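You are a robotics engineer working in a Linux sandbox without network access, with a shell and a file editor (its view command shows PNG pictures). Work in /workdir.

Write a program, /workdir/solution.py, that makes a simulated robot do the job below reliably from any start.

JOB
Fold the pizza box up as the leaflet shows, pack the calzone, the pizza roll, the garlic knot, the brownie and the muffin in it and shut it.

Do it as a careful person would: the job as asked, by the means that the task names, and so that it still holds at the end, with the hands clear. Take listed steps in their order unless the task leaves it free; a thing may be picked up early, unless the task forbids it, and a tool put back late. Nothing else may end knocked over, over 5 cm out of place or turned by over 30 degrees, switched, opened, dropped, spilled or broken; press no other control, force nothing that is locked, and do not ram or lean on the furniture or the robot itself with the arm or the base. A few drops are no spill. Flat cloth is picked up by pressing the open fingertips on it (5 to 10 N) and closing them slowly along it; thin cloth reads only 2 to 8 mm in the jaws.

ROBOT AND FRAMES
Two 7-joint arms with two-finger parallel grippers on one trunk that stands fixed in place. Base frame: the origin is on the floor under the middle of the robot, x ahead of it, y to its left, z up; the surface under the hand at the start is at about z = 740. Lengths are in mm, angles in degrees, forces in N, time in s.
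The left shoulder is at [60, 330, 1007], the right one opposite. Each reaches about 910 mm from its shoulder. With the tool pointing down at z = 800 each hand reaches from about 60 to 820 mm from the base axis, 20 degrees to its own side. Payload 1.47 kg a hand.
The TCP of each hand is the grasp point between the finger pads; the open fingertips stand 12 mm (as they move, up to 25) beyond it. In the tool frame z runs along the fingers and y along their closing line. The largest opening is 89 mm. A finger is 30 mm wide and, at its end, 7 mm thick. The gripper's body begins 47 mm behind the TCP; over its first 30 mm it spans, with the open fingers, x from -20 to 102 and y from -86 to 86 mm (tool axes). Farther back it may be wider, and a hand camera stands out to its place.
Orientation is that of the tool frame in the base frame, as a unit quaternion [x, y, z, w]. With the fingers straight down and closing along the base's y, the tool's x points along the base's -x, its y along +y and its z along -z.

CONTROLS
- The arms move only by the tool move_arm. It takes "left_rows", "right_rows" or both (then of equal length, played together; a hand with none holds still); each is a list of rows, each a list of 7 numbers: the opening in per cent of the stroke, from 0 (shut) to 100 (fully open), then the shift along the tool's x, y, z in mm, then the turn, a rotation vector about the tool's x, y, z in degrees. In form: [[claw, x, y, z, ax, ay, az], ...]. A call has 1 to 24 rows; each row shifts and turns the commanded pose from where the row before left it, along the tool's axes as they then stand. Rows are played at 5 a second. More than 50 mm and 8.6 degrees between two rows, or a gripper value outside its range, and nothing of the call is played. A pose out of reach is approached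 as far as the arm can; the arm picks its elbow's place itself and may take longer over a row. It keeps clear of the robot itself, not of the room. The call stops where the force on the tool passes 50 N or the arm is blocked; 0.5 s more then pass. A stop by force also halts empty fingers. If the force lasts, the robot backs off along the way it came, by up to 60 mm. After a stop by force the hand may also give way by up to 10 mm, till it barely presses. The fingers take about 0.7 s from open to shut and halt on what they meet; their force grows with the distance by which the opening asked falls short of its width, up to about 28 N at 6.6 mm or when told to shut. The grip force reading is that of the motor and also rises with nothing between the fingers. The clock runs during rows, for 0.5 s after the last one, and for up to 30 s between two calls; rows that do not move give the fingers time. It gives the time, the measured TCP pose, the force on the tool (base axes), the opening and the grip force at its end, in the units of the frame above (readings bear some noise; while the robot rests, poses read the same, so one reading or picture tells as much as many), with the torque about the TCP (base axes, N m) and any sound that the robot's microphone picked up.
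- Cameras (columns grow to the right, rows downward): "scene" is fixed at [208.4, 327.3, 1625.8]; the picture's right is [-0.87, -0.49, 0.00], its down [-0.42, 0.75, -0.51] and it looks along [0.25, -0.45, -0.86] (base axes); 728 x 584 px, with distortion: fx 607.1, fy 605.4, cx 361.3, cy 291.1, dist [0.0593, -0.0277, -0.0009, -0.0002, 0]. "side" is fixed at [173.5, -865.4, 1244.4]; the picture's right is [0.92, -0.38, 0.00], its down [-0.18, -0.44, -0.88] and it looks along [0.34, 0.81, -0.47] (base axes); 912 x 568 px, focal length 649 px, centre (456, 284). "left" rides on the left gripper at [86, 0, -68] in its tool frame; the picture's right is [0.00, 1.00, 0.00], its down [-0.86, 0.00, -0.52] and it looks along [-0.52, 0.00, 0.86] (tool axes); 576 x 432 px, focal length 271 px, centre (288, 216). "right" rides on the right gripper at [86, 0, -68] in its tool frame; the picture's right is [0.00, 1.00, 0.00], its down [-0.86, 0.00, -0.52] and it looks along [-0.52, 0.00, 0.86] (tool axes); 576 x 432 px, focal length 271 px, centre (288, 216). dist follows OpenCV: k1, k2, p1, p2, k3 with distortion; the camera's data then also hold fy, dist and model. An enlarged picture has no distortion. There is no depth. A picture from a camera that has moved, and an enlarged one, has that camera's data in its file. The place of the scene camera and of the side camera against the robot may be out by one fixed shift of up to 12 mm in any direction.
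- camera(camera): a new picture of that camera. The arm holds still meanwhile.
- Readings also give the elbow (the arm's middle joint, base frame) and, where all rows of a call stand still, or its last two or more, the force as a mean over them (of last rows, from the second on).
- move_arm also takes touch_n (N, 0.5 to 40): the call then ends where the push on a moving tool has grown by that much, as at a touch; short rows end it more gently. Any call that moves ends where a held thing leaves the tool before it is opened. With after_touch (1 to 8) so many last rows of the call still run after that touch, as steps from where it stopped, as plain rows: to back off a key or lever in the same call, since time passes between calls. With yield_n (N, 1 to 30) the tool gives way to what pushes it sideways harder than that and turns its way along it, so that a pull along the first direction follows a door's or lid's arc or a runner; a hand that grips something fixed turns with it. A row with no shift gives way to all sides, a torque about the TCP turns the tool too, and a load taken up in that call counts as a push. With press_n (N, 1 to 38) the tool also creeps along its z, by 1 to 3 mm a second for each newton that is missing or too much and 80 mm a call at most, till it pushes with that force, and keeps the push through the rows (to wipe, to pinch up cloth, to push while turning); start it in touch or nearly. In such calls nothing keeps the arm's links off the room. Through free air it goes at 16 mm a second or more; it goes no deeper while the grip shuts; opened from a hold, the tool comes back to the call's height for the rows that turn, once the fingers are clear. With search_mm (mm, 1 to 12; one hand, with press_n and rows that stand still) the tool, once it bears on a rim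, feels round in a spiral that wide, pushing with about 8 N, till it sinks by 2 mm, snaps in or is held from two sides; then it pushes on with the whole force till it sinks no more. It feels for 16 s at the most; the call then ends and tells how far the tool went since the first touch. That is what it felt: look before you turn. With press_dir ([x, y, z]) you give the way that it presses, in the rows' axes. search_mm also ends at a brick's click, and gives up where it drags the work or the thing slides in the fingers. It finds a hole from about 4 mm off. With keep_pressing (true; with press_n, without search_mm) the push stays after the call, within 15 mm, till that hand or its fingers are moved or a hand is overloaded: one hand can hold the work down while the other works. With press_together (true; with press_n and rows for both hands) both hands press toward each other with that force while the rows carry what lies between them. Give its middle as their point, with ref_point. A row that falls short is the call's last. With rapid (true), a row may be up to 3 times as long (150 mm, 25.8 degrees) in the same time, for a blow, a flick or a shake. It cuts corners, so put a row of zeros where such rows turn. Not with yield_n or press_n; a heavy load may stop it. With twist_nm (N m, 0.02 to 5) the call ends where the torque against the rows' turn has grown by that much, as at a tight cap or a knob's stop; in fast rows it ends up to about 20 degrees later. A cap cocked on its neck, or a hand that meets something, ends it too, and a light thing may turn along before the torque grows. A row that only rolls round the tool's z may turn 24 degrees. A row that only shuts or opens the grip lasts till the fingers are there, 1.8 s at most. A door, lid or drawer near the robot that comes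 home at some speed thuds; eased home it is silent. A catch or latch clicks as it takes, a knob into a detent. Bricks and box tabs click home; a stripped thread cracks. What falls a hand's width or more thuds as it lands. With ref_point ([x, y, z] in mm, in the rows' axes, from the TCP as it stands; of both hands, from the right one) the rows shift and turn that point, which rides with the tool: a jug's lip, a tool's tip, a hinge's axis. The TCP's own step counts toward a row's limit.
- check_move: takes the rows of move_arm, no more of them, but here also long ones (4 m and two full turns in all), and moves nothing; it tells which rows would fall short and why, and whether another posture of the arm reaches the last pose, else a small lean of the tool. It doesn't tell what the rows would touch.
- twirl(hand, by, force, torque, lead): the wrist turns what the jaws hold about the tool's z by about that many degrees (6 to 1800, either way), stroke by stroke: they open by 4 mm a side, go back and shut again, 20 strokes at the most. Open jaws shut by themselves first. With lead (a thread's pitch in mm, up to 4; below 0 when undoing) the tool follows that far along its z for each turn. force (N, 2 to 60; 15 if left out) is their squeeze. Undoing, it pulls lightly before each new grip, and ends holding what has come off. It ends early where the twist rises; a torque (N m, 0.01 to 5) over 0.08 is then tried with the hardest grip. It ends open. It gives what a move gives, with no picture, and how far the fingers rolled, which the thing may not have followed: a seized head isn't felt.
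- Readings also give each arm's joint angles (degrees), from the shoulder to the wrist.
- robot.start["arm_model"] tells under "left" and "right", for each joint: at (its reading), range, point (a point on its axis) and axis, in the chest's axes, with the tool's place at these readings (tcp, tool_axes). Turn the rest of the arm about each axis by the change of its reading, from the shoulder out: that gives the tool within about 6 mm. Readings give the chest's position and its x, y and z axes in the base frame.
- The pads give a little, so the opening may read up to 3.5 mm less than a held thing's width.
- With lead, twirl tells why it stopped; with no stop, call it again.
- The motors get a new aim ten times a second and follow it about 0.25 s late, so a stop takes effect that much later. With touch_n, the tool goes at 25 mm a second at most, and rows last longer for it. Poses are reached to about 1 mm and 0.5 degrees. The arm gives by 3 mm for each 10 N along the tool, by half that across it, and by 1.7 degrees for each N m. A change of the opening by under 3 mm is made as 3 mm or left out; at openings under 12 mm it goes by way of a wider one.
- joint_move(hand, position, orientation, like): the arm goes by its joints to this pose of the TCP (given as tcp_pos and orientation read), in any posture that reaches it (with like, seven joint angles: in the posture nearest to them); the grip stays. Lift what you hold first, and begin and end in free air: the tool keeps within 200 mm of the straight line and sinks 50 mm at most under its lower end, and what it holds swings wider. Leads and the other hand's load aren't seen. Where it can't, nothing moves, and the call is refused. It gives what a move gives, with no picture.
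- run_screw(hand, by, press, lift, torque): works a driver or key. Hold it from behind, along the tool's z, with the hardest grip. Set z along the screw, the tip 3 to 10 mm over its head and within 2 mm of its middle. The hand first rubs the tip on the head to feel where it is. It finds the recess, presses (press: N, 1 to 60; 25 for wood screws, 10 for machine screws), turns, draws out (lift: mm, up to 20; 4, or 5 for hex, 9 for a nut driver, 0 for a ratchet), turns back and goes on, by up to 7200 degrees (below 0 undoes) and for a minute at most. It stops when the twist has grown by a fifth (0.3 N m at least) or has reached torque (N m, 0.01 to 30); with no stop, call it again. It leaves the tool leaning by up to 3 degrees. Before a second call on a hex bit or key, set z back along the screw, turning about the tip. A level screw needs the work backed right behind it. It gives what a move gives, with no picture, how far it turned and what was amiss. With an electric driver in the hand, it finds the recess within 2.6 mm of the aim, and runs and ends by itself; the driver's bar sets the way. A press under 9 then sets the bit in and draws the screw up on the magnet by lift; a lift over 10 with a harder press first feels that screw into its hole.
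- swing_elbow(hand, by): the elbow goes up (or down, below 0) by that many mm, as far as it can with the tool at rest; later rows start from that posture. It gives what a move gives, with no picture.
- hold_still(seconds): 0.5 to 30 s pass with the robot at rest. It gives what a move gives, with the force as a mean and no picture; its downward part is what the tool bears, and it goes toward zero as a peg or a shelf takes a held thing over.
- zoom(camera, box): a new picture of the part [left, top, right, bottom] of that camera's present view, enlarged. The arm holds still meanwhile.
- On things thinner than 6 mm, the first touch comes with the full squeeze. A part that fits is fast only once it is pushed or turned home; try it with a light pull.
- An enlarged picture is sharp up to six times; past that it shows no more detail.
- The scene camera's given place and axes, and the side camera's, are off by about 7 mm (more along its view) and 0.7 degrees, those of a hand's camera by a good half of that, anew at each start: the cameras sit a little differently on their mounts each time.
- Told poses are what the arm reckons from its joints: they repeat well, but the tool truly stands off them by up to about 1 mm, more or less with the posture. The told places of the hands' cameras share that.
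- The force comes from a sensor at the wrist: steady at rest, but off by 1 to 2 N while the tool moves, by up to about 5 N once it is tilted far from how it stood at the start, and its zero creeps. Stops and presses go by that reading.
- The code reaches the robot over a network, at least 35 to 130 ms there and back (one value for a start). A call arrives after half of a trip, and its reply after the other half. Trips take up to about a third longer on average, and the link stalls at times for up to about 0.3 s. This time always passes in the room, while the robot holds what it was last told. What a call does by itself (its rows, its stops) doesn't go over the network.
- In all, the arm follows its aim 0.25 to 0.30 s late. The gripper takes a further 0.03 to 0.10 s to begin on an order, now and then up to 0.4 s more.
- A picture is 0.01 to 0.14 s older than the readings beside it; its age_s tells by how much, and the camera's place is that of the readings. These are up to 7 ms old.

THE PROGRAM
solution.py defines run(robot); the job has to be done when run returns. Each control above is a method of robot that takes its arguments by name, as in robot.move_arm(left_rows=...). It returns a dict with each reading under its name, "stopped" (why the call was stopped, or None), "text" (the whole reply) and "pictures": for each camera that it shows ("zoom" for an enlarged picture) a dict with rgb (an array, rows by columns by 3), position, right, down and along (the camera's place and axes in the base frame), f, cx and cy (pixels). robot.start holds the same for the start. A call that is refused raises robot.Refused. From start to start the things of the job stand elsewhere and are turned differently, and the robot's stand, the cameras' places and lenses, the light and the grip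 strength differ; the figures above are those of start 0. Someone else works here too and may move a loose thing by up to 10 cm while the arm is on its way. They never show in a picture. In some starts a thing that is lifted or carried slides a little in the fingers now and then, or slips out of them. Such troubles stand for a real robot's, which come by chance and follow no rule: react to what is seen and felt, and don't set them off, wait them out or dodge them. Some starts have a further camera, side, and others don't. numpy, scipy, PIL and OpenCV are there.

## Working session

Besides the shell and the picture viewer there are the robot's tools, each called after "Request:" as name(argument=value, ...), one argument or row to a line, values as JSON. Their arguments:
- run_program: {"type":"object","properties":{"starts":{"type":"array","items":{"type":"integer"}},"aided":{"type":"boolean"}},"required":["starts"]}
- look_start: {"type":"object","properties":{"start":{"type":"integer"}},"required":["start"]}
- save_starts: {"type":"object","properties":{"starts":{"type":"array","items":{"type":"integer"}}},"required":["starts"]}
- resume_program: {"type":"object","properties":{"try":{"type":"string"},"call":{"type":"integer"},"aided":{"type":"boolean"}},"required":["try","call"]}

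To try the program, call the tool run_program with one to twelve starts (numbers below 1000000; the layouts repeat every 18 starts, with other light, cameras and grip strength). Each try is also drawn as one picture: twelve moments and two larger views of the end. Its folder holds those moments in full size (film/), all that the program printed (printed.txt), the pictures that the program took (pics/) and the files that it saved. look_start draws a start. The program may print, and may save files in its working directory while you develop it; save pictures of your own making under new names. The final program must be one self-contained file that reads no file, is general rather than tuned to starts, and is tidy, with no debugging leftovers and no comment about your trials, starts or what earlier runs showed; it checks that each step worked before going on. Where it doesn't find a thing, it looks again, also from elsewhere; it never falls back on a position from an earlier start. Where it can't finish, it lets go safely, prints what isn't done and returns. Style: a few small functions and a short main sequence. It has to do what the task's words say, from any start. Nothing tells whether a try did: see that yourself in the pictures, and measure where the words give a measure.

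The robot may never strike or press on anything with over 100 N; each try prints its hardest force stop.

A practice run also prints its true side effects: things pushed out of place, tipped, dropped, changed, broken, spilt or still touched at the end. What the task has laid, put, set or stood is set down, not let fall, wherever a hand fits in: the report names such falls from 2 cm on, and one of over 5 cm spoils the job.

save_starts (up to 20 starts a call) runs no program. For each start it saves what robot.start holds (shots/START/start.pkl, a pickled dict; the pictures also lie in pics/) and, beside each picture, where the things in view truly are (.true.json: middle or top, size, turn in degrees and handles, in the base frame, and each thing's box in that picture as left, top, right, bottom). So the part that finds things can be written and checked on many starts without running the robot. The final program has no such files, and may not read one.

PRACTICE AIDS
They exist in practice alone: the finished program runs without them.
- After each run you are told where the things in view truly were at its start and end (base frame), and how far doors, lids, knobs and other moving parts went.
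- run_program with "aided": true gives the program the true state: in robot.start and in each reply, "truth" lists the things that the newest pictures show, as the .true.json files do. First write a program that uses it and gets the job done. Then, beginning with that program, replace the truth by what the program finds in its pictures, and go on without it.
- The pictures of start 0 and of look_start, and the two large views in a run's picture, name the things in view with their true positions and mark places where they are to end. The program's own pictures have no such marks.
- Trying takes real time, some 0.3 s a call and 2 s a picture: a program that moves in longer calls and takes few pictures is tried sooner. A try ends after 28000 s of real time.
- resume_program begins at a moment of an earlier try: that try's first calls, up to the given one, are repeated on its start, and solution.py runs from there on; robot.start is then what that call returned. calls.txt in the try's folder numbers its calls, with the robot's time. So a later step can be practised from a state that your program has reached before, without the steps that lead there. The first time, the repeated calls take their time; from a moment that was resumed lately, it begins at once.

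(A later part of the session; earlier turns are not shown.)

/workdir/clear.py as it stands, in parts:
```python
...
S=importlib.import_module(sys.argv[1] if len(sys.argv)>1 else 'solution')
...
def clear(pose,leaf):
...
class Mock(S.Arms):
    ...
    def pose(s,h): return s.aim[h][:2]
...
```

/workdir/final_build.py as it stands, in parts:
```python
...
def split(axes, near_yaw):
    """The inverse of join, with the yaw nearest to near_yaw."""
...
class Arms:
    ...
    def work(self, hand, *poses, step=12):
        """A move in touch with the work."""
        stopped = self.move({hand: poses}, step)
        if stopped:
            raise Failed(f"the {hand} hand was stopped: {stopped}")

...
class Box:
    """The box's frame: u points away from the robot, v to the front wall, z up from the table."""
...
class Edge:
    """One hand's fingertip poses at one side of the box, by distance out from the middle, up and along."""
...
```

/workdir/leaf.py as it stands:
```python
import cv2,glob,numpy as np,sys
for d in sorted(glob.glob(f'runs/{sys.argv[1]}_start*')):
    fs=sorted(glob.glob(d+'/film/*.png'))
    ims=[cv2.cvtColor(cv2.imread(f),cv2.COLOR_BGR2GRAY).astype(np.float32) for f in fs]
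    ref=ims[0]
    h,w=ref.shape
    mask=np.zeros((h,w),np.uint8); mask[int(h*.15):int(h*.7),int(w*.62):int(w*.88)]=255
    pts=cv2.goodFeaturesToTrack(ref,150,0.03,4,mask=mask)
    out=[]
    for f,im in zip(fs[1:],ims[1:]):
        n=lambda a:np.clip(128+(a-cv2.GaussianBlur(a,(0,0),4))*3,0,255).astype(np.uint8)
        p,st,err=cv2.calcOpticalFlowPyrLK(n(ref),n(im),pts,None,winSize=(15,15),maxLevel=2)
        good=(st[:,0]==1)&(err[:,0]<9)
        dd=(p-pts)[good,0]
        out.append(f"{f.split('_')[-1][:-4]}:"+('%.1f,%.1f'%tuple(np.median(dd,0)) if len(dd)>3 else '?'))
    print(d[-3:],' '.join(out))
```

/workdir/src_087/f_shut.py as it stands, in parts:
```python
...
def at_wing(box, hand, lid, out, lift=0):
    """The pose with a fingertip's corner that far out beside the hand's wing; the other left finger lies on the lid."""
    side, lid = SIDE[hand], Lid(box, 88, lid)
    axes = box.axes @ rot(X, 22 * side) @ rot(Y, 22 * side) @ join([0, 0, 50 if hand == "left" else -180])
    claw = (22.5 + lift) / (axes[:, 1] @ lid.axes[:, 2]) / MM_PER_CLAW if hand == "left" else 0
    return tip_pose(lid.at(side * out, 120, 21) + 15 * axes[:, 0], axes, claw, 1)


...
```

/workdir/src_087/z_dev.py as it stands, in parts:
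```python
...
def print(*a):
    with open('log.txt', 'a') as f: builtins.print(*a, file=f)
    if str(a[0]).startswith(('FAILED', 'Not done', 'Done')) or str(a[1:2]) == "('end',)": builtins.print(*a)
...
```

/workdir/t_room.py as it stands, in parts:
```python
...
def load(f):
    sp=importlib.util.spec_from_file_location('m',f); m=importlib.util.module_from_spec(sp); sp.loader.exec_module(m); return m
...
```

```bash
cd /workdir && grep -h "FOR_FAR_WING, \|FOR_SHUTTING =" src_0*/d_lid.py; grep -n "guide_wings" -A32 src/f_shut.py | sed -n 1,45p; cat > clear2.py <<'EOF'
import sys,pickle,json,glob,numpy as np
sys.argv=sys.argv[:1]+['solution','-999']
exec(open('clear.py').read().split("class Mock")[0])
fit=pickle.load(open('v/leaf.pkl','rb'))
for k in range(18):
    b=next(t for f in glob.glob(f'shots/{k}/pics/*.true.json') for t in json.load(open(f)) if t['name']=='pizza box')
    box=S.Box(b['centre'],b['yaw']%360-180); e=S.Edge(box,'right',S.X)
    ls=[l for _,l,s in fit[k] if s>.5]
    ps=[e.pose(137,0,60,5),e.pose(131,5,60,10),e.pose(125,24,60,20),e.pose(136,16,60,8),e.pose(136,2.5,60,10)]
    print(k,b['centre'][:2],round(box.yaw),ls,[min(clear(p,l) for p in ps) for l in ls])
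EOF
python3 clear2.py
```

```text
FOR_FAR_WING, FOR_NEAR_WING, FOR_SHUTTING = Box((410, -95), 5), Box((445, -105), 16), Box((440, -75), -3)
FOR_FAR_WING, FOR_NEAR_WING, FOR_SHUTTING = Box((410, -95), 5), Box((445, -105), 16), Box((440, -75), -3)
FOR_FAR_WING, FOR_NEAR_WING, FOR_SHUTTING = Box((410, -95), 5), Box((445, -105), 16), Box((440, -75), -3)
FOR_FAR_WING, FOR_NEAR_WING, FOR_SHUTTING = Box((410, -95), 5), Box((445, -105), 16), Box((440, -75), -3)
FOR_FAR_WING, FOR_NEAR_WING, FOR_SHUTTING = Box((410, -95), 5), Box((445, -105), 16), Box((440, -75), -3)
FOR_FAR_WING, FOR_NEAR_WING, FOR_SHUTTING = Box((410, -95), 5), Box((445, -105), 16), Box((440, -75), -3)
13:def guide_wings(arms, eye):
14-    """Squeezes both wings in and leads the lid down by them until they are inside the side walls."""
15-    VIEW[0] = 'scene'; VIEW[1] = (0, -20, 80); VIEW[2] = 450  # DEV
16-    box = eye.box
17-
18-    def both(*way, step=8):
19-        """Moves both hands along the way and tells how hard the one that does most presses down."""
20-        stopped = arms.move({hand: [at_wing(box, hand, *place) for place in way] for hand in HANDS}, step)
21-        log(arms, 'arc %s' % (way[-1],), hand='right', box=box, pic=True)  # DEV
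22-        return np.inf if stopped else max(arms.force(hand)[2] for hand in HANDS)
23-
24-    arms.travel("left", at_wing(box, "left", 40, 180, 10))
25-    arms.travel("left", at_wing(box, "left", 40, 104, 10), at_wing(box, "left", 40, 104), step=12)
26-    log(arms, 'holds', hand='left', box=box, pic=False)  # DEV
27-    lid = Lid(box, 88, 40)
28-    arms.work("right", lid.astride((143, -12), (143, 50)), lid.astride((185, -20), (205, 45)), step=20)
29-    hover(arms, "right", at_wing(box, "right", 40, 122), 260)
30-    log(arms, 'beside', hand='right', box=box, pic=True)  # DEV
31-    for out in (72, 67):
32-        both((40, 102), (40, out), step=6)
33-        if both((50, out), (60, out)) < 13 and both((68, out), (75, out)) < 13:
34-            break
35-        both((50, out), (40, out))
36-    else:
37-        raise Failed("the lid's wings do not go inside the walls")
38-    both((75, out, 10), (75, 100, 10))
39-    arms.work("right", at_wing(box, "right", 75, 125))
40-    arms.travel("right", arms.shifted("right", box.axes @ [0, -100, 100]))
41-
42-
43-def feel_lid(arms, box, first, last):
44-    """Lowers the shut left fingers between these heights until they touch the lid; gives the height they end at."""
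45-    arms.travel("left", tip_pose(box.at(0, 50, first), box.axes @ DOWN, 0))Traceback (most recent call last):
  File "/workdir/clear2.py", line 6, in <module>
    b=next(t for f in glob.glob(f'shots/{k}/pics/*.true.json') for t in json.load(open(f)) if t['name']=='pizza box')
  File "/workdir/clear2.py", line 6, in <genexpr>
    b=next(t for f in glob.glob(f'shots/{k}/pics/*.true.json') for t in json.load(open(f)) if t['name']=='pizza box')
                                                                                              ~^^^^^^^^
TypeError: string indices must be integers, not 'str'
```

```bash
cd /workdir && head -c 300 shots/4/pics/000_scene.true.json; echo; sed -i "s/for t in json.load(open(f)) if/for t in json.load(open(f))['things'] if/" clear2.py; python3 clear2.py
```

```text
{"time_s": 0.0, "things": [{"name": "pizza box", "centre": [351.0, -175.0, 741.0], "size": [178.0, 188.0, 3.0], "yaw": -179.0, "tilt": 0, "foot_top_z": [740.0, 743.0], "box": [344, 289, 492, 399]}, {"name": "calzone", "centre": [315.0, 192.0, 764.0], "size": [29.0, 57.0, 24.0], "yaw": -89.0, "tilt":
0 [493.0, -127.0] -14 [[770.0, -255.0, -96.0], [759.0, -238.0, -97.0]] [(26, 'link+'), (16, 'link+')]
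1 [458.0, -161.0] -4 [[768.0, -251.0, -97.0], [785.0, -268.0, -98.0]] [(52, 'link+'), (69, 'link+')]
2 [448.0, -166.0] -27 [[772.0, -217.0, -93.0], [785.0, -205.0, -93.0]] [(68, 'link+'), (78, 'link+')]
3 [438.0, -147.0] -1 [[735.0, -195.0, -99.0], [721.0, -204.0, -98.0]] [(37, 'link+'), (25, 'link+')]
4 [351.0, -175.0] 1 [[742.0, -185.0, -88.0], [750.0, -191.0, -88.0]] [(115, 'link+'), (122, 'link+')]
5 [374.0, -173.0] -9 [[726.0, -231.0, -95.0], [750.0, -287.0, -96.0]] [(84, 'link+'), (110, 'link+')]
6 [459.0, -137.0] -6 [[741.0, -190.0, -89.0], [714.0, -190.0, -89.0]] [(19, 'link+'), (-3, 'link+')]
7 [450.0, -160.0] -10 [[736.0, -232.0, -107.0], [735.0, -186.0, -104.0]] [(31, 'link+'), (21, 'link+')]
8 [516.0, -141.0] -14 [[764.0, -179.0, -90.0], [787.0, -150.0, -89.0]] [(-6, 'link+'), (13, 'link+')]
9 [476.0, -153.0] -30 [[776.0, -192.0, -99.0]] [(44, 'link+')]
10 [467.0, -144.0] -10 [[729.0, -172.0, -88.0], [730.0, -210.0, -89.0]] [(3, 'link+'), (4, 'link+')]
11 [474.0, -133.0] -21 [[762.0, -209.0, -86.0], [771.0, -188.0, -85.0]] [(30, 'link+'), (39, 'link+')]
12 [486.0, -98.0] -5 [[761.0, -208.0, -89.0], [740.0, -213.0, -90.0]] [(12, 'link+'), (-3, 'link+')]
13 [430.0, -129.0] 19 [[763.0, -198.0, -86.0], [737.0, -271.0, -88.0]] [(62, 'link+'), (41, 'link+')]
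14 [438.0, -112.0] -22 [[731.0, -233.0, -91.0], [730.0, -208.0, -91.0]] [(38, 'link+'), (37, 'link+')]
15 [364.0, -138.0] -15 [[740.0, -230.0, -86.0], [730.0, -217.0, -87.0]] [(100, 'link+'), (93, 'link+')]
16 [397.0, -127.0] -15 [[752.0, -209.0, -100.0], [750.0, -217.0, -102.0]] [(91, 'link+'), (91, 'link+')]
17 [379.0, -92.0] 2 [[781.0, -212.0, -80.0], [761.0, -220.0, -80.0]] [(101, 'link+'), (83, 'link+')]
```

```bash
cd /workdir && python3 - <<'EOF'
def sub(f, a, b, n=1):
    s=open(f).read()
    assert s.count(a)==n, (f,a,s.count(a))
    open(f,'w').write(s.replace(a,b))
sub('src/d_lid.py','Box((410, -95), 5), Box((445, -105), 16), Box((440, -75), -3)','Box((400, -95), -5), Box((440, -105), 16), Box((415, -75), -3)')
sub('src/f_shut.py','    arms.work("right", at_wing(box, "right", 75, 125))\n','')
sub('src/f_shut.py','box.axes @ [0, -100, 100]','box.axes @ [10, -100, 100]')
EOF
./final.py; python3 clear.py solution 40; ./mk.py find_blank.. --nopics; cat sm.sh
```

```text
1058 lines; long: []
fold_ear 587 [(42, 'link+'), (34, 'link+'), (63, 'link+'), (87, 'link+')] end (42, 'link+') [ 546. -299.  776.]
raise_back_wall 793 [(37, 'cam'), (27, 'cam'), (76, 'cam'), (116, 'cam')] end (37, 'cam') [ 490. -374.  852.]
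raise_back_wall 795 [(45, 'cam'), (30, 'cam'), (83, 'cam'), (122, 'cam')] end (110, 'cam') [ 505. -206.  949.]
fold_flap 830 [(45, 'cam'), (30, 'cam'), (85, 'cam'), (125, 'cam')] end (45, 'cam') [ 521. -388.  898.]
fold_flap 831 [(46, 'cam'), (32, 'cam'), (86, 'cam'), (127, 'cam')] end (46, 'cam') [ 522. -393.  902.]
fold_flap 832 [(49, 'cam'), (34, 'cam'), (81, 'cam'), (106, 'cam')] end (63, 'cam') [ 517. -374.  827.]
guide_wings 995 [(37, 'cam'), (53, 'cam'), (28, 'cam'), (35, 'cam')] end (37, 'cam') [559. -94. 882.]
guide_wings 998 [(49, 'cam'), (68, 'cam'), (36, 'cam'), (38, 'cam')] end (49, 'cam') [511. -61. 815.]
guide_wings 1003 [(25, 'cam'), (45, 'cam'), (12, 'cam'), (14, 'cam')] end (25, 'cam') [539. -62. 815.]
guide_wings 1004 [(29, 'cam'), (47, 'cam'), (18, 'cam'), (22, 'cam')] end (57, 'cam') [ 544. -163.  915.]
#!/bin/bash
# sm.sh run: one-screen summary
for d in runs/$(printf %03d $1)_*; do echo "## $d: $(grep '^==' $d/log.txt | tail -1)"; grep -E "FAILED|REACH|SHORT|refused|rejump|Not done" $d/log.txt | cut -c1-170 | head -${2:-8}; grep STOPPED $d/log.txt | grep -v "left the tool" | cut -c1-150 | head -4;  grep after $d/log.txt | tail -1 | sed 's/\.0//g; s/  */ /g' | cut -c1-170; done
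```

Request:
run_program(
  starts=[201,193,203],
  aided=true,
)

```text
start 201: the program ran to its end; ended at 610 s after 314 calls; force stops 0; side effects: none; picture: runs/088_start201/film.png
truly, at the start (base frame, mm): pizza box middle [438.0, -147.0, 741.0], turned 179.0 degrees; calzone middle [314.0, 191.0, 764.0], turned -82.0 degrees; pizza box inside top [438.0, -149.0, 743.0], turned 179.0 degrees; pizza roll middle [415.0, 209.0, 763.0], turned -82.0 degrees; garlic knot middle [516.0, 223.0, 763.0], turned -82.0 degrees; brownie middle [374.0, 130.0, 763.0], turned -82.0 degrees; muffin middle [475.0, 145.0, 766.0], turned -82.0 degrees; pizza box front wall middle [440.0, -31.0, 741.0], turned to -0.0 degrees (shut 90.0, open 0.0); pizza box left front ear middle [550.0, -31.0, 741.0], turned to -0.0 degrees (shut 90.0, open 0.0); pizza box left side middle [549.0, -149.0, 741.0], turned to 0.0 degrees (shut 90.0, open 0.0); pizza box wall top middle [440.0, -7.0, 741.0], turned to 0.0 degrees (shut 90.0, open 0.0); pizza box inner wall middle [440.0, 18.0, 741.0], turned to 0.0 degrees (shut 90.0, open 0.0); pizza box leaflet middle [725.0, -210.0, 873.0], turned -99.0 degrees; bread board middle [420.0, 173.0, 746.0], turned -82.0 degrees; pizza box right front ear middle [329.0, -28.0, 741.0], turned to -0.0 degrees (shut 90.0, open 0.0); pizza box right side middle [328.0, -146.0, 741.0], turned to 0.0 degrees (shut 90.0, open 0.0)
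truly, at the end (base frame, mm): pizza box middle [413.0, -75.0, 741.0], turned 175.0 degrees; calzone middle [416.0, -73.0, 755.0], turned 174.0 degrees; pizza box inside top [413.0, -77.0, 743.0], turned 175.0 degrees; pizza roll middle [371.0, -123.0, 754.0], turned -103.0 degrees; garlic knot middle [449.0, -129.0, 754.0], turned -104.0 degrees; brownie middle [378.0, -27.0, 754.0], turned -95.0 degrees; muffin middle [456.0, -31.0, 757.0], turned -103.0 degrees; pizza box wall top middle [421.0, 16.0, 785.0], turned to 75.1 degrees (shut 90.0, open 0.0); pizza box lid middle [412.0, -80.0, 782.0], turned to 91.3 degrees (shut 90.0, open 0.0); pizza box left back ear middle [469.0, -171.0, 763.0], turned to 89.9 degrees (shut 90.0, open 0.0); pizza box left lid wing middle [497.0, -85.0, 765.0], turned to 87.4 degrees (shut 90.0, open 0.0); pizza box left side middle [502.0, -83.0, 763.0], turned to 89.1 degrees (shut 90.0, open 0.0); pizza box inner wall middle [421.0, 12.0, 765.0], turned to 103.6 degrees (shut 90.0, open 0.0); pizza box front wall middle [421.0, 19.0, 763.0], turned to 89.6 degrees (shut 90.0, open 0.0); pizza box leaflet middle [725.0, -210.0, 873.0], turned -99.0 degrees; pizza box right lid wing middle [328.0, -70.0, 765.0], turned to 87.4 degrees (shut 90.0, open 0.0)
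truly, parts that move: pizza box front wall turns from 90 (shut) to 0 (open) degrees: -0 at the start, -0.3 to 90.7 on the way, 89.6 at the end; pizza box left front ear turns from 90 (shut) to 0 (open) degrees: -0 at the start, -0.7 to 157.3 on the way, 89.6 at the end; pizza box left side turns from 90 (shut) to 0 (open) degrees: 0 at the start, 0 to 134.5 on the way, 89.1 at the end; pizza box wall top turns from 90 (shut) to 0 (open) degrees: 0 at the start, 0 to 80.6 on the way, 75.1 at the end; pizza box inner wall turns from 90 (shut) to 0 (open) degrees: 0 at the start, -4.3 to 129.6 on the way, 103.6 at the end; pizza box right front ear turns from 90 (shut) to 0 (open) degrees: -0 at the start, -2.3 to 161 on the way, 89.6 at the end; pizza box right side turns from 90 (shut) to 0 (open) degrees: 0 at the start, 0 to 136.1 on the way, 88.4 at the end; pizza box right lid wing turns from 90 (shut) to 0 (open) degrees: 0 at the start, -0.3 to 120.4 on the way, 87.4 at the end
== end call 314 t 609.5

start 193: the program ran to its end; ended at 719 s after 368 calls; force stops 0; side effects: none; picture: runs/088_start193/film.png
truly, at the start (base frame, mm): pizza box middle [430.0, -129.0, 741.0], turned -161.0 degrees; calzone middle [334.0, 202.0, 764.0], turned -93.0 degrees; pizza box inside top [431.0, -131.0, 743.0], turned -161.0 degrees; pizza roll middle [436.0, 199.0, 763.0], turned -93.0 degrees; garlic knot middle [538.0, 193.0, 763.0], turned -93.0 degrees; brownie middle [381.0, 130.0, 763.0], turned -93.0 degrees; muffin middle [483.0, 124.0, 766.0], turned -93.0 degrees; bread board middle [434.0, 163.0, 746.0], turned -93.0 degrees; pizza box back wall middle [467.0, -239.0, 741.0], turned to -0.0 degrees (shut 90.0, open 0.0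); pizza box left side middle [535.0, -94.0, 741.0], turned to 0.0 degrees (shut 90.0, open 0.0); pizza box right side middle [325.0, -164.0, 741.0], turned to 0.0 degrees (shut 90.0, open 0.0); pizza box front wall middle [393.0, -19.0, 741.0], turned to -0.0 degrees (shut 90.0, open 0.0); pizza box left back ear middle [571.0, -203.0, 741.0], turned to 0.0 degrees (shut 90.0, open 0.0); pizza box right back ear middle [362.0, -273.0, 741.0], turned to 0.0 degrees (shut 90.0, open 0.0); pizza box wall top middle [385.0, 4.0, 741.0], turned to 0.0 degrees (shut 90.0, open 0.0); dishtowel middle [677.0, 156.0, 768.0], its own corners [[634.0, 176.0, 741.0], [664.0, 237.0, 766.0], [632.0, 220.0, 768.0], [717.0, 38.0, 754.0]], 16% lying open
truly, at the end (base frame, mm): pizza box middle [407.0, -76.0, 741.0], turned 174.0 degrees; calzone middle [407.0, -74.0, 755.0], turned 175.0 degrees; pizza box inside top [407.0, -78.0, 743.0], turned 174.0 degrees; pizza roll middle [360.0, -123.0, 754.0], turned -114.0 degrees; garlic knot middle [439.0, -128.0, 754.0], turned -110.0 degrees; brownie middle [449.0, -34.0, 754.0], turned -96.0 degrees; muffin middle [374.0, -24.0, 757.0], turned -111.0 degrees; pizza box wall top middle [416.0, 14.0, 785.0], turned to 75.9 degrees (shut 90.0, open 0.0); pizza box lid middle [407.0, -81.0, 782.0], turned to 91.2 degrees (shut 90.0, open 0.0); pizza box left back ear middle [463.0, -173.0, 763.0], turned to 90.0 degrees (shut 90.0, open 0.0); pizza box left lid wing middle [492.0, -87.0, 765.0], turned to 87.4 degrees (shut 90.0, open 0.0); pizza box left side middle [496.0, -85.0, 763.0], turned to 89.2 degrees (shut 90.0, open 0.0); pizza box inner wall middle [416.0, 11.0, 765.0], turned to 102.9 degrees (shut 90.0, open 0.0);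 pizza box front wall middle [416.0, 18.0, 763.0], turned to 89.5 degrees (shut 90.0, open 0.0); pizza box right front ear middle [354.0, 20.0, 763.0], turned to 89.6 degrees (shut 90.0, open 0.0); pizza box right lid wing middle [322.0, -70.0, 765.0], turned to 87.4 degrees (shut 90.0, open 0.0)
truly, parts that move: pizza box back wall turns from 90 (shut) to 0 (open) degrees: -0 at the start, -0.3 to 90.5 on the way, 90.5 at the end; pizza box left side turns from 90 (shut) to 0 (open) degrees: 0 at the start, 0 to 133.7 on the way, 89.2 at the end; pizza box right side turns from 90 (shut) to 0 (open) degrees: 0 at the start, 0 to 136.7 on the way, 88.4 at the end; pizza box front wall turns from 90 (shut) to 0 (open) degrees: -0 at the start, -0.3 to 91.7 on the way, 89.5 at the end; pizza box left back ear turns from 90 (shut) to 0 (open) degrees: 0 at the start, 0 to 158.2 on the way, 90 at the end; pizza box right back ear turns from 90 (shut) to 0 (open) degrees: 0 at the start, -3.3 to 158 on the way, 89.9 at the end; pizza box wall top turns from 90 (shut) to 0 (open) degrees: 0 at the start, 0 to 80.8 on the way, 75.9 at the end; pizza box right lid wing turns from 90 (shut) to 0 (open) degrees: 0 at the start, 0 to 118.9 on the way, 87.4 at the end
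== end call 368 t 719.0

start 203: the program ran to its end; ended at 614 s after 314 calls; force stops 0; side effects: none; picture: runs/088_start203/film.png
truly, at the start (base frame, mm): pizza box middle [374.0, -173.0, 741.0], turned 171.0 degrees; calzone middle [301.0, 192.0, 764.0], turned -83.0 degrees; pizza box inside top [374.0, -175.0, 743.0], turned 171.0 degrees; pizza roll middle [402.0, 209.0, 763.0], turned -83.0 degrees; garlic knot middle [503.0, 221.0, 763.0], turned -83.0 degrees; brownie middle [361.0, 131.0, 763.0], turned -83.0 degrees; muffin middle [462.0, 144.0, 766.0], turned -83.0 degrees; bread board middle [407.0, 173.0, 746.0], turned -83.0 degrees; pizza box left front ear middle [503.0, -75.0, 741.0], turned to -0.0 degrees (shut 90.0, open 0.0); pizza box front wall middle [393.0, -59.0, 741.0], turned to -0.0 degrees (shut 90.0, open 0.0); pizza box left side middle [484.0, -191.0, 741.0], turned to 0.0 degrees (shut 90.0, open 0.0); pizza box wall top middle [397.0, -34.0, 741.0], turned to 0.0 degrees (shut 90.0, open 0.0); pizza box inner wall middle [401.0, -10.0, 741.0], turned to 0.0 degrees (shut 90.0, open 0.0); pizza box right front ear middle [284.0, -39.0, 741.0], turned to -0.0 degrees (shut 90.0, open 0.0); dishtowel middle [677.0, 156.0, 768.0], its own corners [[634.0, 176.0, 741.0], [664.0, 237.0, 766.0], [632.0, 220.0, 768.0], [717.0, 38.0, 754.0]], 16% lying open; pizza box right side middle [265.0, -155.0, 741.0], turned to 0.0 degrees (shut 90.0, open 0.0)
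truly, at the end (base frame, mm): pizza box middle [403.0, -75.0, 741.0], turned 175.0 degrees; calzone middle [402.0, -70.0, 755.0], turned 176.0 degrees; pizza box inside top [403.0, -77.0, 743.0], turned 175.0 degrees; pizza roll middle [359.0, -120.0, 754.0], turned -104.0 degrees; garlic knot middle [438.0, -127.0, 754.0], turned -104.0 degrees; brownie middle [443.0, -32.0, 754.0], turned -96.0 degrees; muffin middle [366.0, -23.0, 757.0], turned -104.0 degrees; pizza box wall top middle [412.0, 16.0, 785.0], turned to 76.8 degrees (shut 90.0, open 0.0); pizza box lid middle [403.0, -80.0, 783.0], turned to 90.2 degrees (shut 90.0, open 0.0); pizza box left back ear middle [459.0, -172.0, 763.0], turned to 90.0 degrees (shut 90.0, open 0.0); pizza box left lid wing middle [488.0, -85.0, 767.0], turned to 87.3 degrees (shut 90.0, open 0.0); pizza box left side middle [492.0, -84.0, 763.0], turned to 89.1 degrees (shut 90.0, open 0.0); pizza box inner wall middle [412.0, 12.0, 765.0], turned to 102.0 degrees (shut 90.0, open 0.0); pizza box front wall middle [412.0, 19.0, 763.0], turned to 89.5 degrees (shut 90.0, open 0.0); pizza box leaflet middle [722.0, -232.0, 873.0], turned -95.0 degrees; pizza box right lid wing middle [318.0, -69.0, 767.0], turned to 87.3 degrees (shut 90.0, open 0.0)
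truly, parts that move: pizza box left front ear turns from 90 (shut) to 0 (open) degrees: -0 at the start, -3.8 to 159.9 on the way, 89.5 at the end; pizza box front wall turns from 90 (shut) to 0 (open) degrees: -0 at the start, -0.3 to 90.7 on the way, 89.5 at the end; pizza box left side turns from 90 (shut) to 0 (open) degrees: 0 at the start, 0 to 136.2 on the way, 89.1 at the end; pizza box wall top turns from 90 (shut) to 0 (open) degrees: 0 at the start, 0 to 82 on the way, 76.8 at the end; pizza box inner wall turns from 90 (shut) to 0 (open) degrees: 0 at the start, -3.5 to 128.7 on the way, 102 at the end; pizza box right front ear turns from 90 (shut) to 0 (open) degrees: -0 at the start, -4.7 to 157.2 on the way, 89.5 at the end; pizza box right side turns from 90 (shut) to 0 (open) degrees: 0 at the start, 0 to 137.7 on the way, 88.5 at the end; pizza box lid flap turns from 90 (shut) to 0 (open) degrees: 0 at the start, 0 to 172 on the way, 103.4 at the end
== end call 314 t 613.8
```

```bash
cd /workdir && ./sm.sh 88; python3 leaf.py 088; grep "^==" runs/088_start193/log.txt | tr '\n' ';'; echo; cat st.sh; sed -n '/== raise_front_wall/,/== raise_back_wall/p' runs/088_start193/log.txt | cut -c1-170 | head -90
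```

```text
## runs/088_start193: == end call 368 t 719.0
   rejump [83.3, -69.1, -73.2, 140.3, -40.0, 63.2, -51.4]
   rejump [67.1, -37.0, -64.0, 143.2, -2.8, 50.6, -80.9]
   rejump [86.8, -78.0, -72.8, 139.0, -47.4, 69.5, -46.0]
   rejump [81.3, -64.2, -73.2, 141.3, -35.7, 59.6, -55.3]
   rejump [81.7, -64.3, -73.2, 140.7, -35.6, 60.3, -55.1]
   rejump [79.2, -57.8, -72.4, 141.4, -29.2, 56.8, -60.5]
   rejump [74.9, -47.6, -70.2, 142.1, -17.0, 52.9, -70.1]
   rejump [64.7, 6.7, -67.9, 125.5, 43.0, 62.1, -117.5]
 after ([407, -76, 741], 174, 0) wt=76 lid=91 lbe=90 llw=87 ls=89 iw=103 lf=103 fw=90 lfe=90
## runs/088_start201: == end call 314 t 609.5
SHORT left [ 0.9  2.4 -2.6] 0.32621826809323057 [71.1, 29.3, -27.7, 107.3, 17.5, 47.7, 28.7]
   rejump [83.3, -68.2, -73.2, 140.1, -39.2, 62.8, -51.9]
   rejump [66.7, -35.9, -63.6, 142.9, -1.6, 50.7, -81.9]
   rejump [74.5, -47.8, -70.1, 142.4, -17.2, 52.7, -69.9]
   rejump [81.2, -62.8, -73.0, 141.0, -34.1, 59.2, -56.3]
   rejump [79.2, -57.0, -72.5, 141.3, -28.1, 56.5, -61.2]
 after ([413, -75, 741], 175, 0) wt=75 lid=91 lbe=90 llw=87 ls=89 iw=104 lf=103 fw=90 lfe=90
## runs/088_start203: == end call 314 t 613.8
   rejump [82.3, -66.1, -73.5, 140.5, -37.4, 61.3, -54.1]
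   rejump [66.6, -35.6, -63.7, 142.8, -0.9, 50.7, -82.9]
   rejump [70.0, -40.4, -66.6, 143.0, -7.7, 50.7, -77.5]
   rejump [80.4, -61.1, -72.9, 141.1, -32.6, 58.4, -57.6]
   rejump [70.6, -41.3, -67.2, 143.0, -8.7, 51.0, -76.7]
 after ([403, -75, 741], 175, 0) wt=77 lid=90 lbe=90 llw=87 ls=89 lf=103 iw=102 fw=90 lfe=90
193 39s:-0.0,0.0 64s:-0.0,-0.0 99s:0.0,-0.0 124s:-0.0,0.0 173s:-0.0,0.0 221s:-0.0,0.0 312s:-0.0,0.0 395s:-0.0,0.0 550s:-0.0,0.0 648s:-0.0,0.0 719s:0.0,-0.0
201 25s:-0.0,-0.0 50s:-0.0,-0.0 87s:-0.0,-0.0 114s:-0.0,-0.0 141s:-0.0,-0.0 179s:-0.0,-0.0 231s:-0.0,-0.0 289s:-0.0,-0.0 409s:0.0,-0.0 506s:0.0,-0.0 610s:-0.0,-0.0
203 27s:-0.0,0.0 58s:-0.0,0.0 82s:-0.0,0.0 112s:-0.0,0.0 143s:-0.0,0.0 194s:-0.0,0.0 248s:-0.0,0.0 311s:-0.0,0.0 392s:-0.0,0.0 513s:-0.0,0.0 614s:0.0,0.0
== find_blank call 0 t 0.0;== raise_far_wall call 10 t 20.3;== draw_home call 33 t 61.6;== raise_near_wall call 38 t 68.0;== fold_ears call 60 t 106.7;== raise_front_wall call 95 t 169.0;== lock_front_wall call 118 t 212.4;== raise_back_wall call 141 t 251.4;== fold_far_wing call 153 t 275.5;== fold_near_wing call 159 t 292.5;== fold_flap call 170 t 317.0;== pack call 179 t 335.3;== tuck_flap call 326 t 626.3;== guide_wings call 346 t 664.7;== press_lid call 356 t 686.4;== end call 368 t 719.0;
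#!/bin/bash
# st.sh run step [starts...]: short log of one step
r=$1; st=$2; shift; shift
for d in runs/$(printf %03d $r)_*; do [ -n "$1" ] && [[ ! " $* " =~ " ${d##*start} " ]] && continue; echo "## $d"; sed -n "/== $st/,/ after /p" $d/log.txt | python3 -c "
import sys,re
t=sys.stdin.read()
t=re.sub(r'\n     \(',' (',t); t=re.sub(r'(-?\d+\.\d*)',lambda m:str(round(float(m[1]))),t); t=re.sub(r' +',' ',t).replace('[ ','[').replace(' ]',']')
t=re.sub(r' [lr]be=\d+','',t); t=re.sub(r'STOPPED.*left the tool.*','(left tool)',t); t=re.sub(r'\n +bw~-?0 lid -?0','',t)
if '$BOX'=='': t=re.sub(r'(?<!after) \(\[\d+, -?\d+, \d+\], -?\d+, \d+\)','',t)
print('\n'.join(l[:150] for l in t.rstrip().split('\n')[1:]))"; done
== raise_front_wall call 95 t 169.0
arc -0.8 p [  1.2 159.6  24. ] e [ 1.2  9.7 -0.3] F [-0.6 13.5  5.4] w 56.8 O [-2.1 -3.1 21. ]
arc 10.8 p [  0.7 158.   35.6] e [ 0.7  8.7 -1.4] F [ 0.3 10.7  1.3] w 56.1 O [-2.5 -4.8 21.7]
arc 23.1 p [  0.4 154.3  47.9] e [ 0.4  8.7 -1.5] F [ 0.3 11.2  2.2] w 56.1 O [-1.9 -5.2 20.7]
arc 35.6 p [  0.6 148.4  60.4] e [ 0.6  7.9 -0.8] F [-0.2 10.1  2.7] w 56.1 O [-2.  -5.4 21.1]
arc 46.6 p [ -0.3 133.1  71.4] e [-0.3 -0.  -0.4] F [-0.2  0.2  0.2] w 53.0 O [-2.3 -5.  21. ]
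pried p [ -0.4 165.5  61.9] e [-0.4 -0.2  0.2] F [0.1 0.2 0. ] w 53.0 O [-2.1 -4.9 20.9]
under p [  0.4 143.2  17.3] e [ 0.4  8.1 -1.1] F [-1.8 11.8  1.9] w 89.1 O [-1.9 -4.9 20.9]
up p [  0.4 146.1  67.4] e [0.4 2.1 0.9] F [-0.4  4.2  0. ] w 27.5 O [-1.8 -5.5 20.7]
grip p [  0.2 153.3  59.3] e [0.2 1.2 0.1] F [0.1 3.1 0. ] w 2.7 O [-1.6 -5.2 20.7]
low p [  0.1 160.8  42. ] e [0.1 2.5 3.7] F [-2.9  7.5  6.5] w 3.1 O [-1.8 -4.9 20.4]
turn [  0.    6.4 -10.2] p [ -0.1 162.2  32. ] e [-0.1  0.3  6.5] F [-4.7  5.6 11.4] w 3.1 O [-1.3 -4.9 19.7]
turn [  0.    7.9 -11.5] p [ -0.1 161.9  32. ] e [-0.1 -3.   8.9] F [-3.4  0.8 13.9] w 3.1 O [-1.6 -5.1 20. ]
turn [  0.    9.2 -12. ] p [  0.3 156.5  34. ] e [ 0.3 -4.4 10.3] F [-4.3  0.2 15.8] w 3.1 O [-1.2 -4.2 19.9]
turn [  0.   10.  -11.8] p [  0.6 149.2  34.7] e [ 0.6 -5.2 10.5] F [-4.  -1.  17.5] w 3.1 O [-0.7 -3.4 19.4]
turn [  0.   10.5 -11.8] p [  0.3 142.3  34.4] e [ 0.3 -5.8 10.7] F [-2.2 -1.7 17. ] w 3.1 O [-1.3 -3.9 19.5]
turn [  0.   10.5 -12.6] p [  0.6 134.2  31.8] e [ 0.6 -6.7 10.8] F [-0.4 -3.2 15. ] w 3.1 O [-1.3 -3.6 19.7]
free p [ -0.6 122.7  66.1] e [-0.6  1.   0.5] F [0.3 0.5 0. ] w 30.9 O [-1.3 -3.9 19.8]
    after ([431.0, -157.0, 741.0], 175.0, 0) iw=60 wt=19 fw=17 rfe=82 rbe=81 lfe=81 lbe=81 rs=79
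== lock_front_wall call 118 t 212.4
roll p [ 51.4 107.4  61. ] e [-0.6  0.5 -0.2] F [-1.   2.1  0.4] w 41.1 O [-1.2 -3.3 19.4]
roll p [ 52.7 103.3  61.8] e [ 0.1 -0.6  3.9] F [-1.2  1.8  3.5] w 36.4 O [-1.4 -3.5 19.6]
roll p [52.8 93.2 63. ] e [ 0.9 -6.1 12.8] F [-2.9 -3.1 15.2] w 34.7 O [-0.8 -2.9 18.9]
roll p [53.5 89.8 64.6] e [  2.4 -12.2  25.9] F [-7.5 -3.4 33.1] w 31.6 O [ 0.  -2.5 17.4]
roll p [51.1 99.2 41.8] e [ 1.3 -7.1  8.5] F [ 1.3 -6.2  7.3] w 24.1 O [-0.8 -2.1 18.6]
pinch p [51.1 96.6 39.1] e [-0.9  0.4  1.8] F [-2.3 -0.3  2.7] w 11.6 O [-0.9 -2.1 18.4]
down p [52.5 94.8 38.3] e [0.5 3.8 6.9] F [-6.5  8.2 14.4] w 9.2 O [ 0.2 -2.5 17.7]
STOPPED stopped in row 3 (right hand): the held thing left the tool; the commanded pose is now the measured one
seat p [-65.1  79.1  70.1] e [0.3 1.3 3.2] F [-4.9 -4.5 15.1] w 0.0 O [1.7 1.2 0.3]
seat p [-65.1  79.4  70. ] e [0.3 1.6 4.6] F [-6.6 -5.5 20.4] w 0.0 O [2.2 2.  0.2]
seat p [-64.7  80.   69.7] e [0.7 2.2 5.8] F [-8.  -6.7 24.3] w 0.0 O [2.5 1.9 0.3]
ease p [-64.6  79.9  69. ] e [0.8 2.1 5.1] F [-6.9 -5.9 21.8] w 0.0 O [1.3 0.2 0.1]
STOPPED stopped in row 1 (left hand): the held thing left the tool; the commanded pose is now the measured one
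seat p [-63.9  80.9  68.8] e [1.5 3.2 6.4] F [-5.2 -2.9 23.3] w 0.0 O [1.9 0.3 0.2]
ease p [-63.8  80.5  68.8] e [1.6 2.7 6.4] F [-5.6 -4.2 24.3] w 0.0 O [1.9 2.  0.2]
SOUND ['heard: click, click']
ease p [-63.6  80.3  67.7] e [1.8 2.5 5.3] F [-4.9 -3.4 21.2] w 0.0 O [-0.3  0.9 -0.1]
open p [-63.5  80.3  67.7] e [1.9 2.5 5.3] F [-4.5 -3.  21. ] w 0.0 O [ 0.  -0.1  0. ]
    after ([434.0, -158.0, 742.0], 174.0, 0) lfe=90 wt=81 iw=98 fw=89 ls=89 rfe=90 rbe=81
        bw~-0 lid 0
== raise_back_wall call 141 t 251.4
```

```bash
cd /workdir && sed -n '/== pack/,/== tuck_flap/p' runs/088_start193/log.txt | grep -v rejump | sed 's/  */ /g' | cut -c1-150 | head -100; grep -B3 -A3 SHORT runs/088_start201/log.txt | cut -c1-150; for s in 201 203 193; do ./st.sh 88 guide_wings $s; done
```

```text
== pack call 179 t 335.3
 find [ 440.3 -107.3 15.8] share 0.64 ('err', array([ 0.3, -2.3, -0.2]))
 foods 182 
 foods 185 zone 0.86 [1. 0.] -2 | roll 0.82 [1. 0.] | knot 0.68 [-4. -2.] | wnie 0.87 [0. 1.] 3 | ffin 0.81 [-1. 1.]
 foods 187 zone 0.77 [-1. 0.] -2
 floor 12 11.917249154453202 [0.3 0.7 1.2]
 holds 27.5 [4.0, 4.1, 3.6]
 carried 27.5 4.1 [ 0.1 0.2 -0.1]
 find [ 440.7 -107.1 15.8] share 0.65 ('err', array([ 0.7, -2.1, -0.2]))
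 foods 198 zone 0.84 [-0. 1.] -2
 foods 201 roll 0.83 [1. 0.] | knot 0.69 [-3. -2.] | wnie 0.87 [0. 1.] -2 | ffin 0.82 [0. 1.]
 foods 203 roll --
 foods 206 roll 0.85 [1. 0.] | knot 0.69 [-3. -3.] | wnie 0.87 [0. 1.] -2 | ffin 0.83 [0. 1.]
 foods 208 roll --
 find [ 440. -106.6 15.7] share 0.64 ('err', array([ 0. , -1.6, -0.3]))
 foods 211 zone 0.85 [-1. 1.] -2 | roll --
 foods 213 roll 0.84 [1. 0.] | knot 0.68 [-5. -4.] | wnie 0.87 [0. 1.] -2 | ffin 0.82 [-1. 1.]
 floor 12 12.30338218714769 [-0.4 0.7 1.3]
 holds 39.1 [1.5, 1.3, 1.9]
 carried 39.1 2.2 [0.1 0.3 0.2]
 find [ 439.7 -106.4 15.7] share 0.65 ('err', array([-0.3, -1.4, -0.3]))
 foods 225 zone 0.81 [-1. 3.] -2 | roll 0.76 [-1. 2.]
 foods 228 knot 0.71 [-3. -3.] | wnie 0.86 [0. 1.] -2 | ffin 0.83 [-1. 1.]
 foods 230 knot 0.57 [1. 2.]
 floor 12 12.44261555806088 [0.2 0.4 0.9]
 holds 40.8 [2.8, 2.6, 2.9]
 carried 40.8 2.5 [ 0.4 -0.1 0.1]
 find [ 443.1 -106.5 15.7] share 0.62 ('err', array([ 3.1, -1.5, -0.3]))
 foods 241 zone 0.84 [-1. 1.] -2 | roll 0.78 [1. 1.] | knot 0.65 [-1. 1.]
 foods 244 wnie 0.87 [0. 1.] -2 | ffin 0.82 [0. 1.]
 foods 246 wnie --
 foods 249 wnie 0.87 [0. 1.] -2 | ffin 0.83 [0. 1.]
 foods 251 wnie --
 find [ 440.4 -106.8 15.7] share 0.64 ('err', array([ 0.4, -1.8, -0.3]))
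 foods 254 zone 0.85 [-2. 2.] -2 | roll 0.78 [-1. 1.] | knot 0.57 [-1. 2.] | wnie --
 foods 256 wnie 0.87 [0. 1.] -2 | ffin 0.82 [0. 1.]
 floor 12 12.281848928974114 [0.3 0.6 0.8]
STOPPED stopped in row 2 (left hand): the held thing left the tool; the commanded pose is now the measured one
STOPPED stopped in row 2 (left hand): the held thing left the tool; the commanded pose is now the measured one
STOPPED stopped in row 2 (left hand): the held thing left the tool; the commanded pose is now the measured one
STOPPED stopped in row 2 (left hand): the held thing left the tool; the commanded pose is now the measured one
 holds 34.3 [1.3, 1.5, 1.0]
 carried 34.3 1.4 [ 0.4 0. -0.3]
 find [ 440.2 -106.3 15.7] share 0.64 ('err', array([ 0.2, -1.3, -0.3]))
 foods 271 zone 0.82 [-1. 2.] -2 | roll 0.73 [-2. 1.] | knot 0.72 [-1. 3.] | wnie --
 foods 274 wnie 0.60 [149. 268.] -11 | ffin 0.83 [-1. 1.]
 foods 274 wnie 0.56 [159. 270.] -6
 foods 276 wnie 0.72 [198. 230.] 29
 find [ 443. -106.6 15.7] share 0.62 ('err', array([ 3. , -1.6, -0.3]))
 foods 279 zone 0.84 [-1. 1.] -2 | roll 0.73 [3. 1.] | knot 0.64 [0. 1.] | wnie 0.53 [-2. 0.] 4
 foods 282 ffin 0.83 [0. 1.]
 foods 284 ffin --
 foods 287 ffin 0.86 [1. 1.]
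 foods 289 ffin 0.79 [1. 2.]
 floor 12 12.283765501691164 [-0.3 0.3 1. ]
 holds 40.8 [2.4, 2.1, 1.8]
 carried 40.5 1.5 [ 0.2 0.5 -0.1]
 find [ 440.1 -106.8 15.7] share 0.64 ('err', array([ 0.1, -1.8, -0.3]))
 foods 300 zone 0.82 [-1. 1.] -2 | roll 0.72 [-1. 1.] | knot 0.57 [-1. 1.] | wnie 0.52 [-2. 0.] 4 | ffin 0.78 [-1. 0.]
 foods 303 ffin --
 foods 305 ffin 0.73 [1. 4.]
 foods 307 ffin --
 foods 309 ffin --
 find [ 440. -106.1 15.7] share 0.61 ('err', array([ 0. , -1.1, -0.3]))
 foods 312 zone 0.80 [-1. 2.] -2 | roll 0.71 [-2. 1.] | knot 0.71 [-1. 3.] | wnie 0.47 [-2. 1.] 4 | ffin 0.78 [0. 1.]
 foods 314 ffin --
 foods 316 ffin 0.73 [0. 4.]
 foods 318 ffin --
 foods 321 ffin --
 find [ 440.6 -107.1 15.7] share 0.62 ('err', array([ 0.6, -2.1, -0.3]))
 foods 325 zone 0.85 [-0. 1.] -2 | roll 0.77 [3. 2.] | knot 0.68 [1. 1.] | wnie 0.63 [-1. -0.] 4 | ffin 0.81 [ 1. -0.]
 after ([440.0, -105.0, 741.0], -164.0, 0) lf=65 lid=6 rs=88 wt=78 rlw=60 llw=60 rfe=90 iw=101 rbe=81
 bw~23 lid 6
== tuck_flap call 326 t 626.3
        bw~-0 lid 0
== raise_back_wall call 140 t 245.1
    find [ 432.9 -160.8   -5.9] share 0.61  ('err', array([ 1.9, -3.8,  0.1]))
SHORT left [ 0.9  2.4 -2.6] 0.32621826809323057 [71.1, 29.3, -27.7, 107.3, 17.5, 47.7, 28.7]
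tilted p [ -0.4 103.8  32.7] e [-0.4 -1.3  0.3] F [-0.8 -0.4  0.3] w 9.3 O [0.1 0.  0. ]
grip p [ 113.6 -268.   157.3] e [-0.3  0.8 -1. ] F [-0.3  0.7  0.1] w 2.7 O [-0.1 -1.1  0.1]
flat p [ 114.5 -270.7  109.8] e [ 0.7 -0.4 -1.9] F [ 1.2 -1.6  0.2] w 2.7 O [-1.9  1.6  3.1]
## runs/088_start201
holds p [-109 -16 156] e [1 1 0] F [0 0 0] w 32 O [0 0 0]
beside p [146 -12 142] e [1 -1 0] F [0 0 0] w 0 O [0 -1 1]
arc (40, 72) p [101 -14 143] e [6 -2 1] F [7 0 -1] w 0 O [-8 0 1]
arc (60, 72) p [100 9 107] e [5 -2 1] F [6 1 -1] w 0 O [-6 -1 3]
arc (75, 72) p [100 17 76] e [5 -2 0] F [6 -1 -2] w 0 O [-7 1 5]
arc (75, 100, 10) p [124 19 75] e [1 0 0] F [0 0 0] w 0 O [0 0 0]
 after ([413, -75, 741], 175, 0) rlw=86 rs=88 lid=66 rfe=90 lf=104 wt=75 iw=104 llw=86
## runs/088_start203
holds p [-110 -16 156] e [0 0 0] F [0 -1 1] w 33 O [0 1 1]
beside p [145 -11 140] e [0 0 -2] F [0 0 0] w 0 O [0 -1 2]
arc (40, 72) p [99 -13 141] e [4 -2 -1] F [8 0 0] w 0 O [-7 0 2]
arc (60, 72) p [97 10 104] e [2 -1 -2] F [5 1 -1] w 0 O [-3 -1 5]
arc (75, 72) p [96 18 72] e [2 -2 -4] F [3 0 -3] w 0 O [-3 0 8]
arc (75, 100, 10) p [123 19 73] e [0 0 -2] F [0 1 0] w 0 O [0 -1 2]
 after ([403, -75, 741], 175, 0) rlw=86 rs=88 lid=66 lf=104 rfe=90 wt=77 iw=102 fw=90
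## runs/088_start193
holds p [-110 -16 156] e [1 1 0] F [0 0 0] w 32 O [0 1 2]
beside p [144 -11 141] e [-1 0 -1] F [0 -1 0] w 0 O [0 0 0]
arc (40, 72) p [98 -13 142] e [3 -1 0] F [8 -1 -1] w 0 O [-7 0 1]
arc (60, 72) p [97 10 106] e [2 -1 0] F [7 0 0] w 0 O [-5 0 3]
arc (75, 72) p [97 18 75] e [2 -1 -1] F [5 0 0] w 0 O [-6 0 5]
arc (75, 100, 10) p [122 19 75] e [-1 0 0] F [0 -1 0] w 0 O [1 0 1]
 after ([407, -76, 741], 174, 0) rlw=86 rs=88 lid=66 lf=104 rfe=90 wt=76 iw=103 llw=86
```

```bash
cd /workdir && ls runs/088_start193 | tr '\n' ' ' | cut -c1-600; python3 - <<'EOF'
import pickle,glob,numpy as np,cv2
from PIL import Image
ims=[]
for n in (201,203,246,284,271,274,276,312,325):
    d=pickle.load(open(glob.glob(f'runs/088_start193/**/foods_{n:03d}.pkl',recursive=True)[0],'rb'))
    im=d['picture']['rgb'].copy(); cv2.putText(im,str(n),(5,25),0,.9,(255,255,0),2); ims.append(cv2.resize(im,(480,360)))
    print(n,d['grey'],d['mount'].round(1),np.median(d['picture']['rgb'].reshape(-1,3),0))
Image.fromarray(np.vstack([np.hstack(ims[i:i+3]) for i in (0,3,6)])).save('v/a.png')
EOF
```

```text
calls.txt film film.png foods_182.pkl foods_185.pkl foods_187.pkl foods_198.pkl foods_201.pkl foods_203.pkl foods_206.pkl foods_208.pkl foods_211.pkl foods_213.pkl foods_225.pkl foods_228.pkl foods_230.pkl foods_241.pkl foods_244.pkl foods_246.pkl foods_249.pkl foods_251.pkl foods_254.pkl foods_256.pkl foods_271.pkl foods_274.pkl foods_276.pkl foods_279.pkl foods_282.pkl foods_284.pkl foods_287.pkl foods_289.pkl foods_300.pkl foods_303.pkl foods_305.pkl foods_307.pkl foods_309.pkl foods_312.pkl foods_314.pkl foods_316.pkl foods_318.pkl foods_321.pkl foods_325.pkl log.txt pics printed.txt solut
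201 [0.08984406 0.18219298] [ 1.1 -3.4  6.7  0.  -0.  -0. ] [108.  88.  67.]
203 [0.08984406 0.18219298] [ 1.1 -3.4  6.7  0.  -0.  -0. ] [131. 102.  63.]
246 [0.08984406 0.18219298] [ 1.1 -3.4  6.7  0.  -0.  -0. ] [131. 109.  83.]
284 [0.08984406 0.18219298] [ 1.1 -3.4  6.7  0.  -0.  -0. ] [138. 118.  89.]
271 [0.08984406 0.18219298] [ 1.1 -3.4  6.7  0.  -0.  -0. ] [122.  95.  61.]
274 [0.08984406 0.18219298] [ 1.1 -3.4  6.7  0.  -0.  -0. ] [113.  93.  70.]
276 [0.08984406 0.18219298] [ 1.1 -3.4  6.7  0.  -0.  -0. ] [119.  96.  72.]
312 [0.08984406 0.18219298] [ 1.1 -3.4  6.7  0.  -0.  -0. ] [123.  94.  60.]
325 [0.08984406 0.18219298] [ 1.1 -3.4  6.7  0.  -0.  -0. ] [132. 102.  65.]
```

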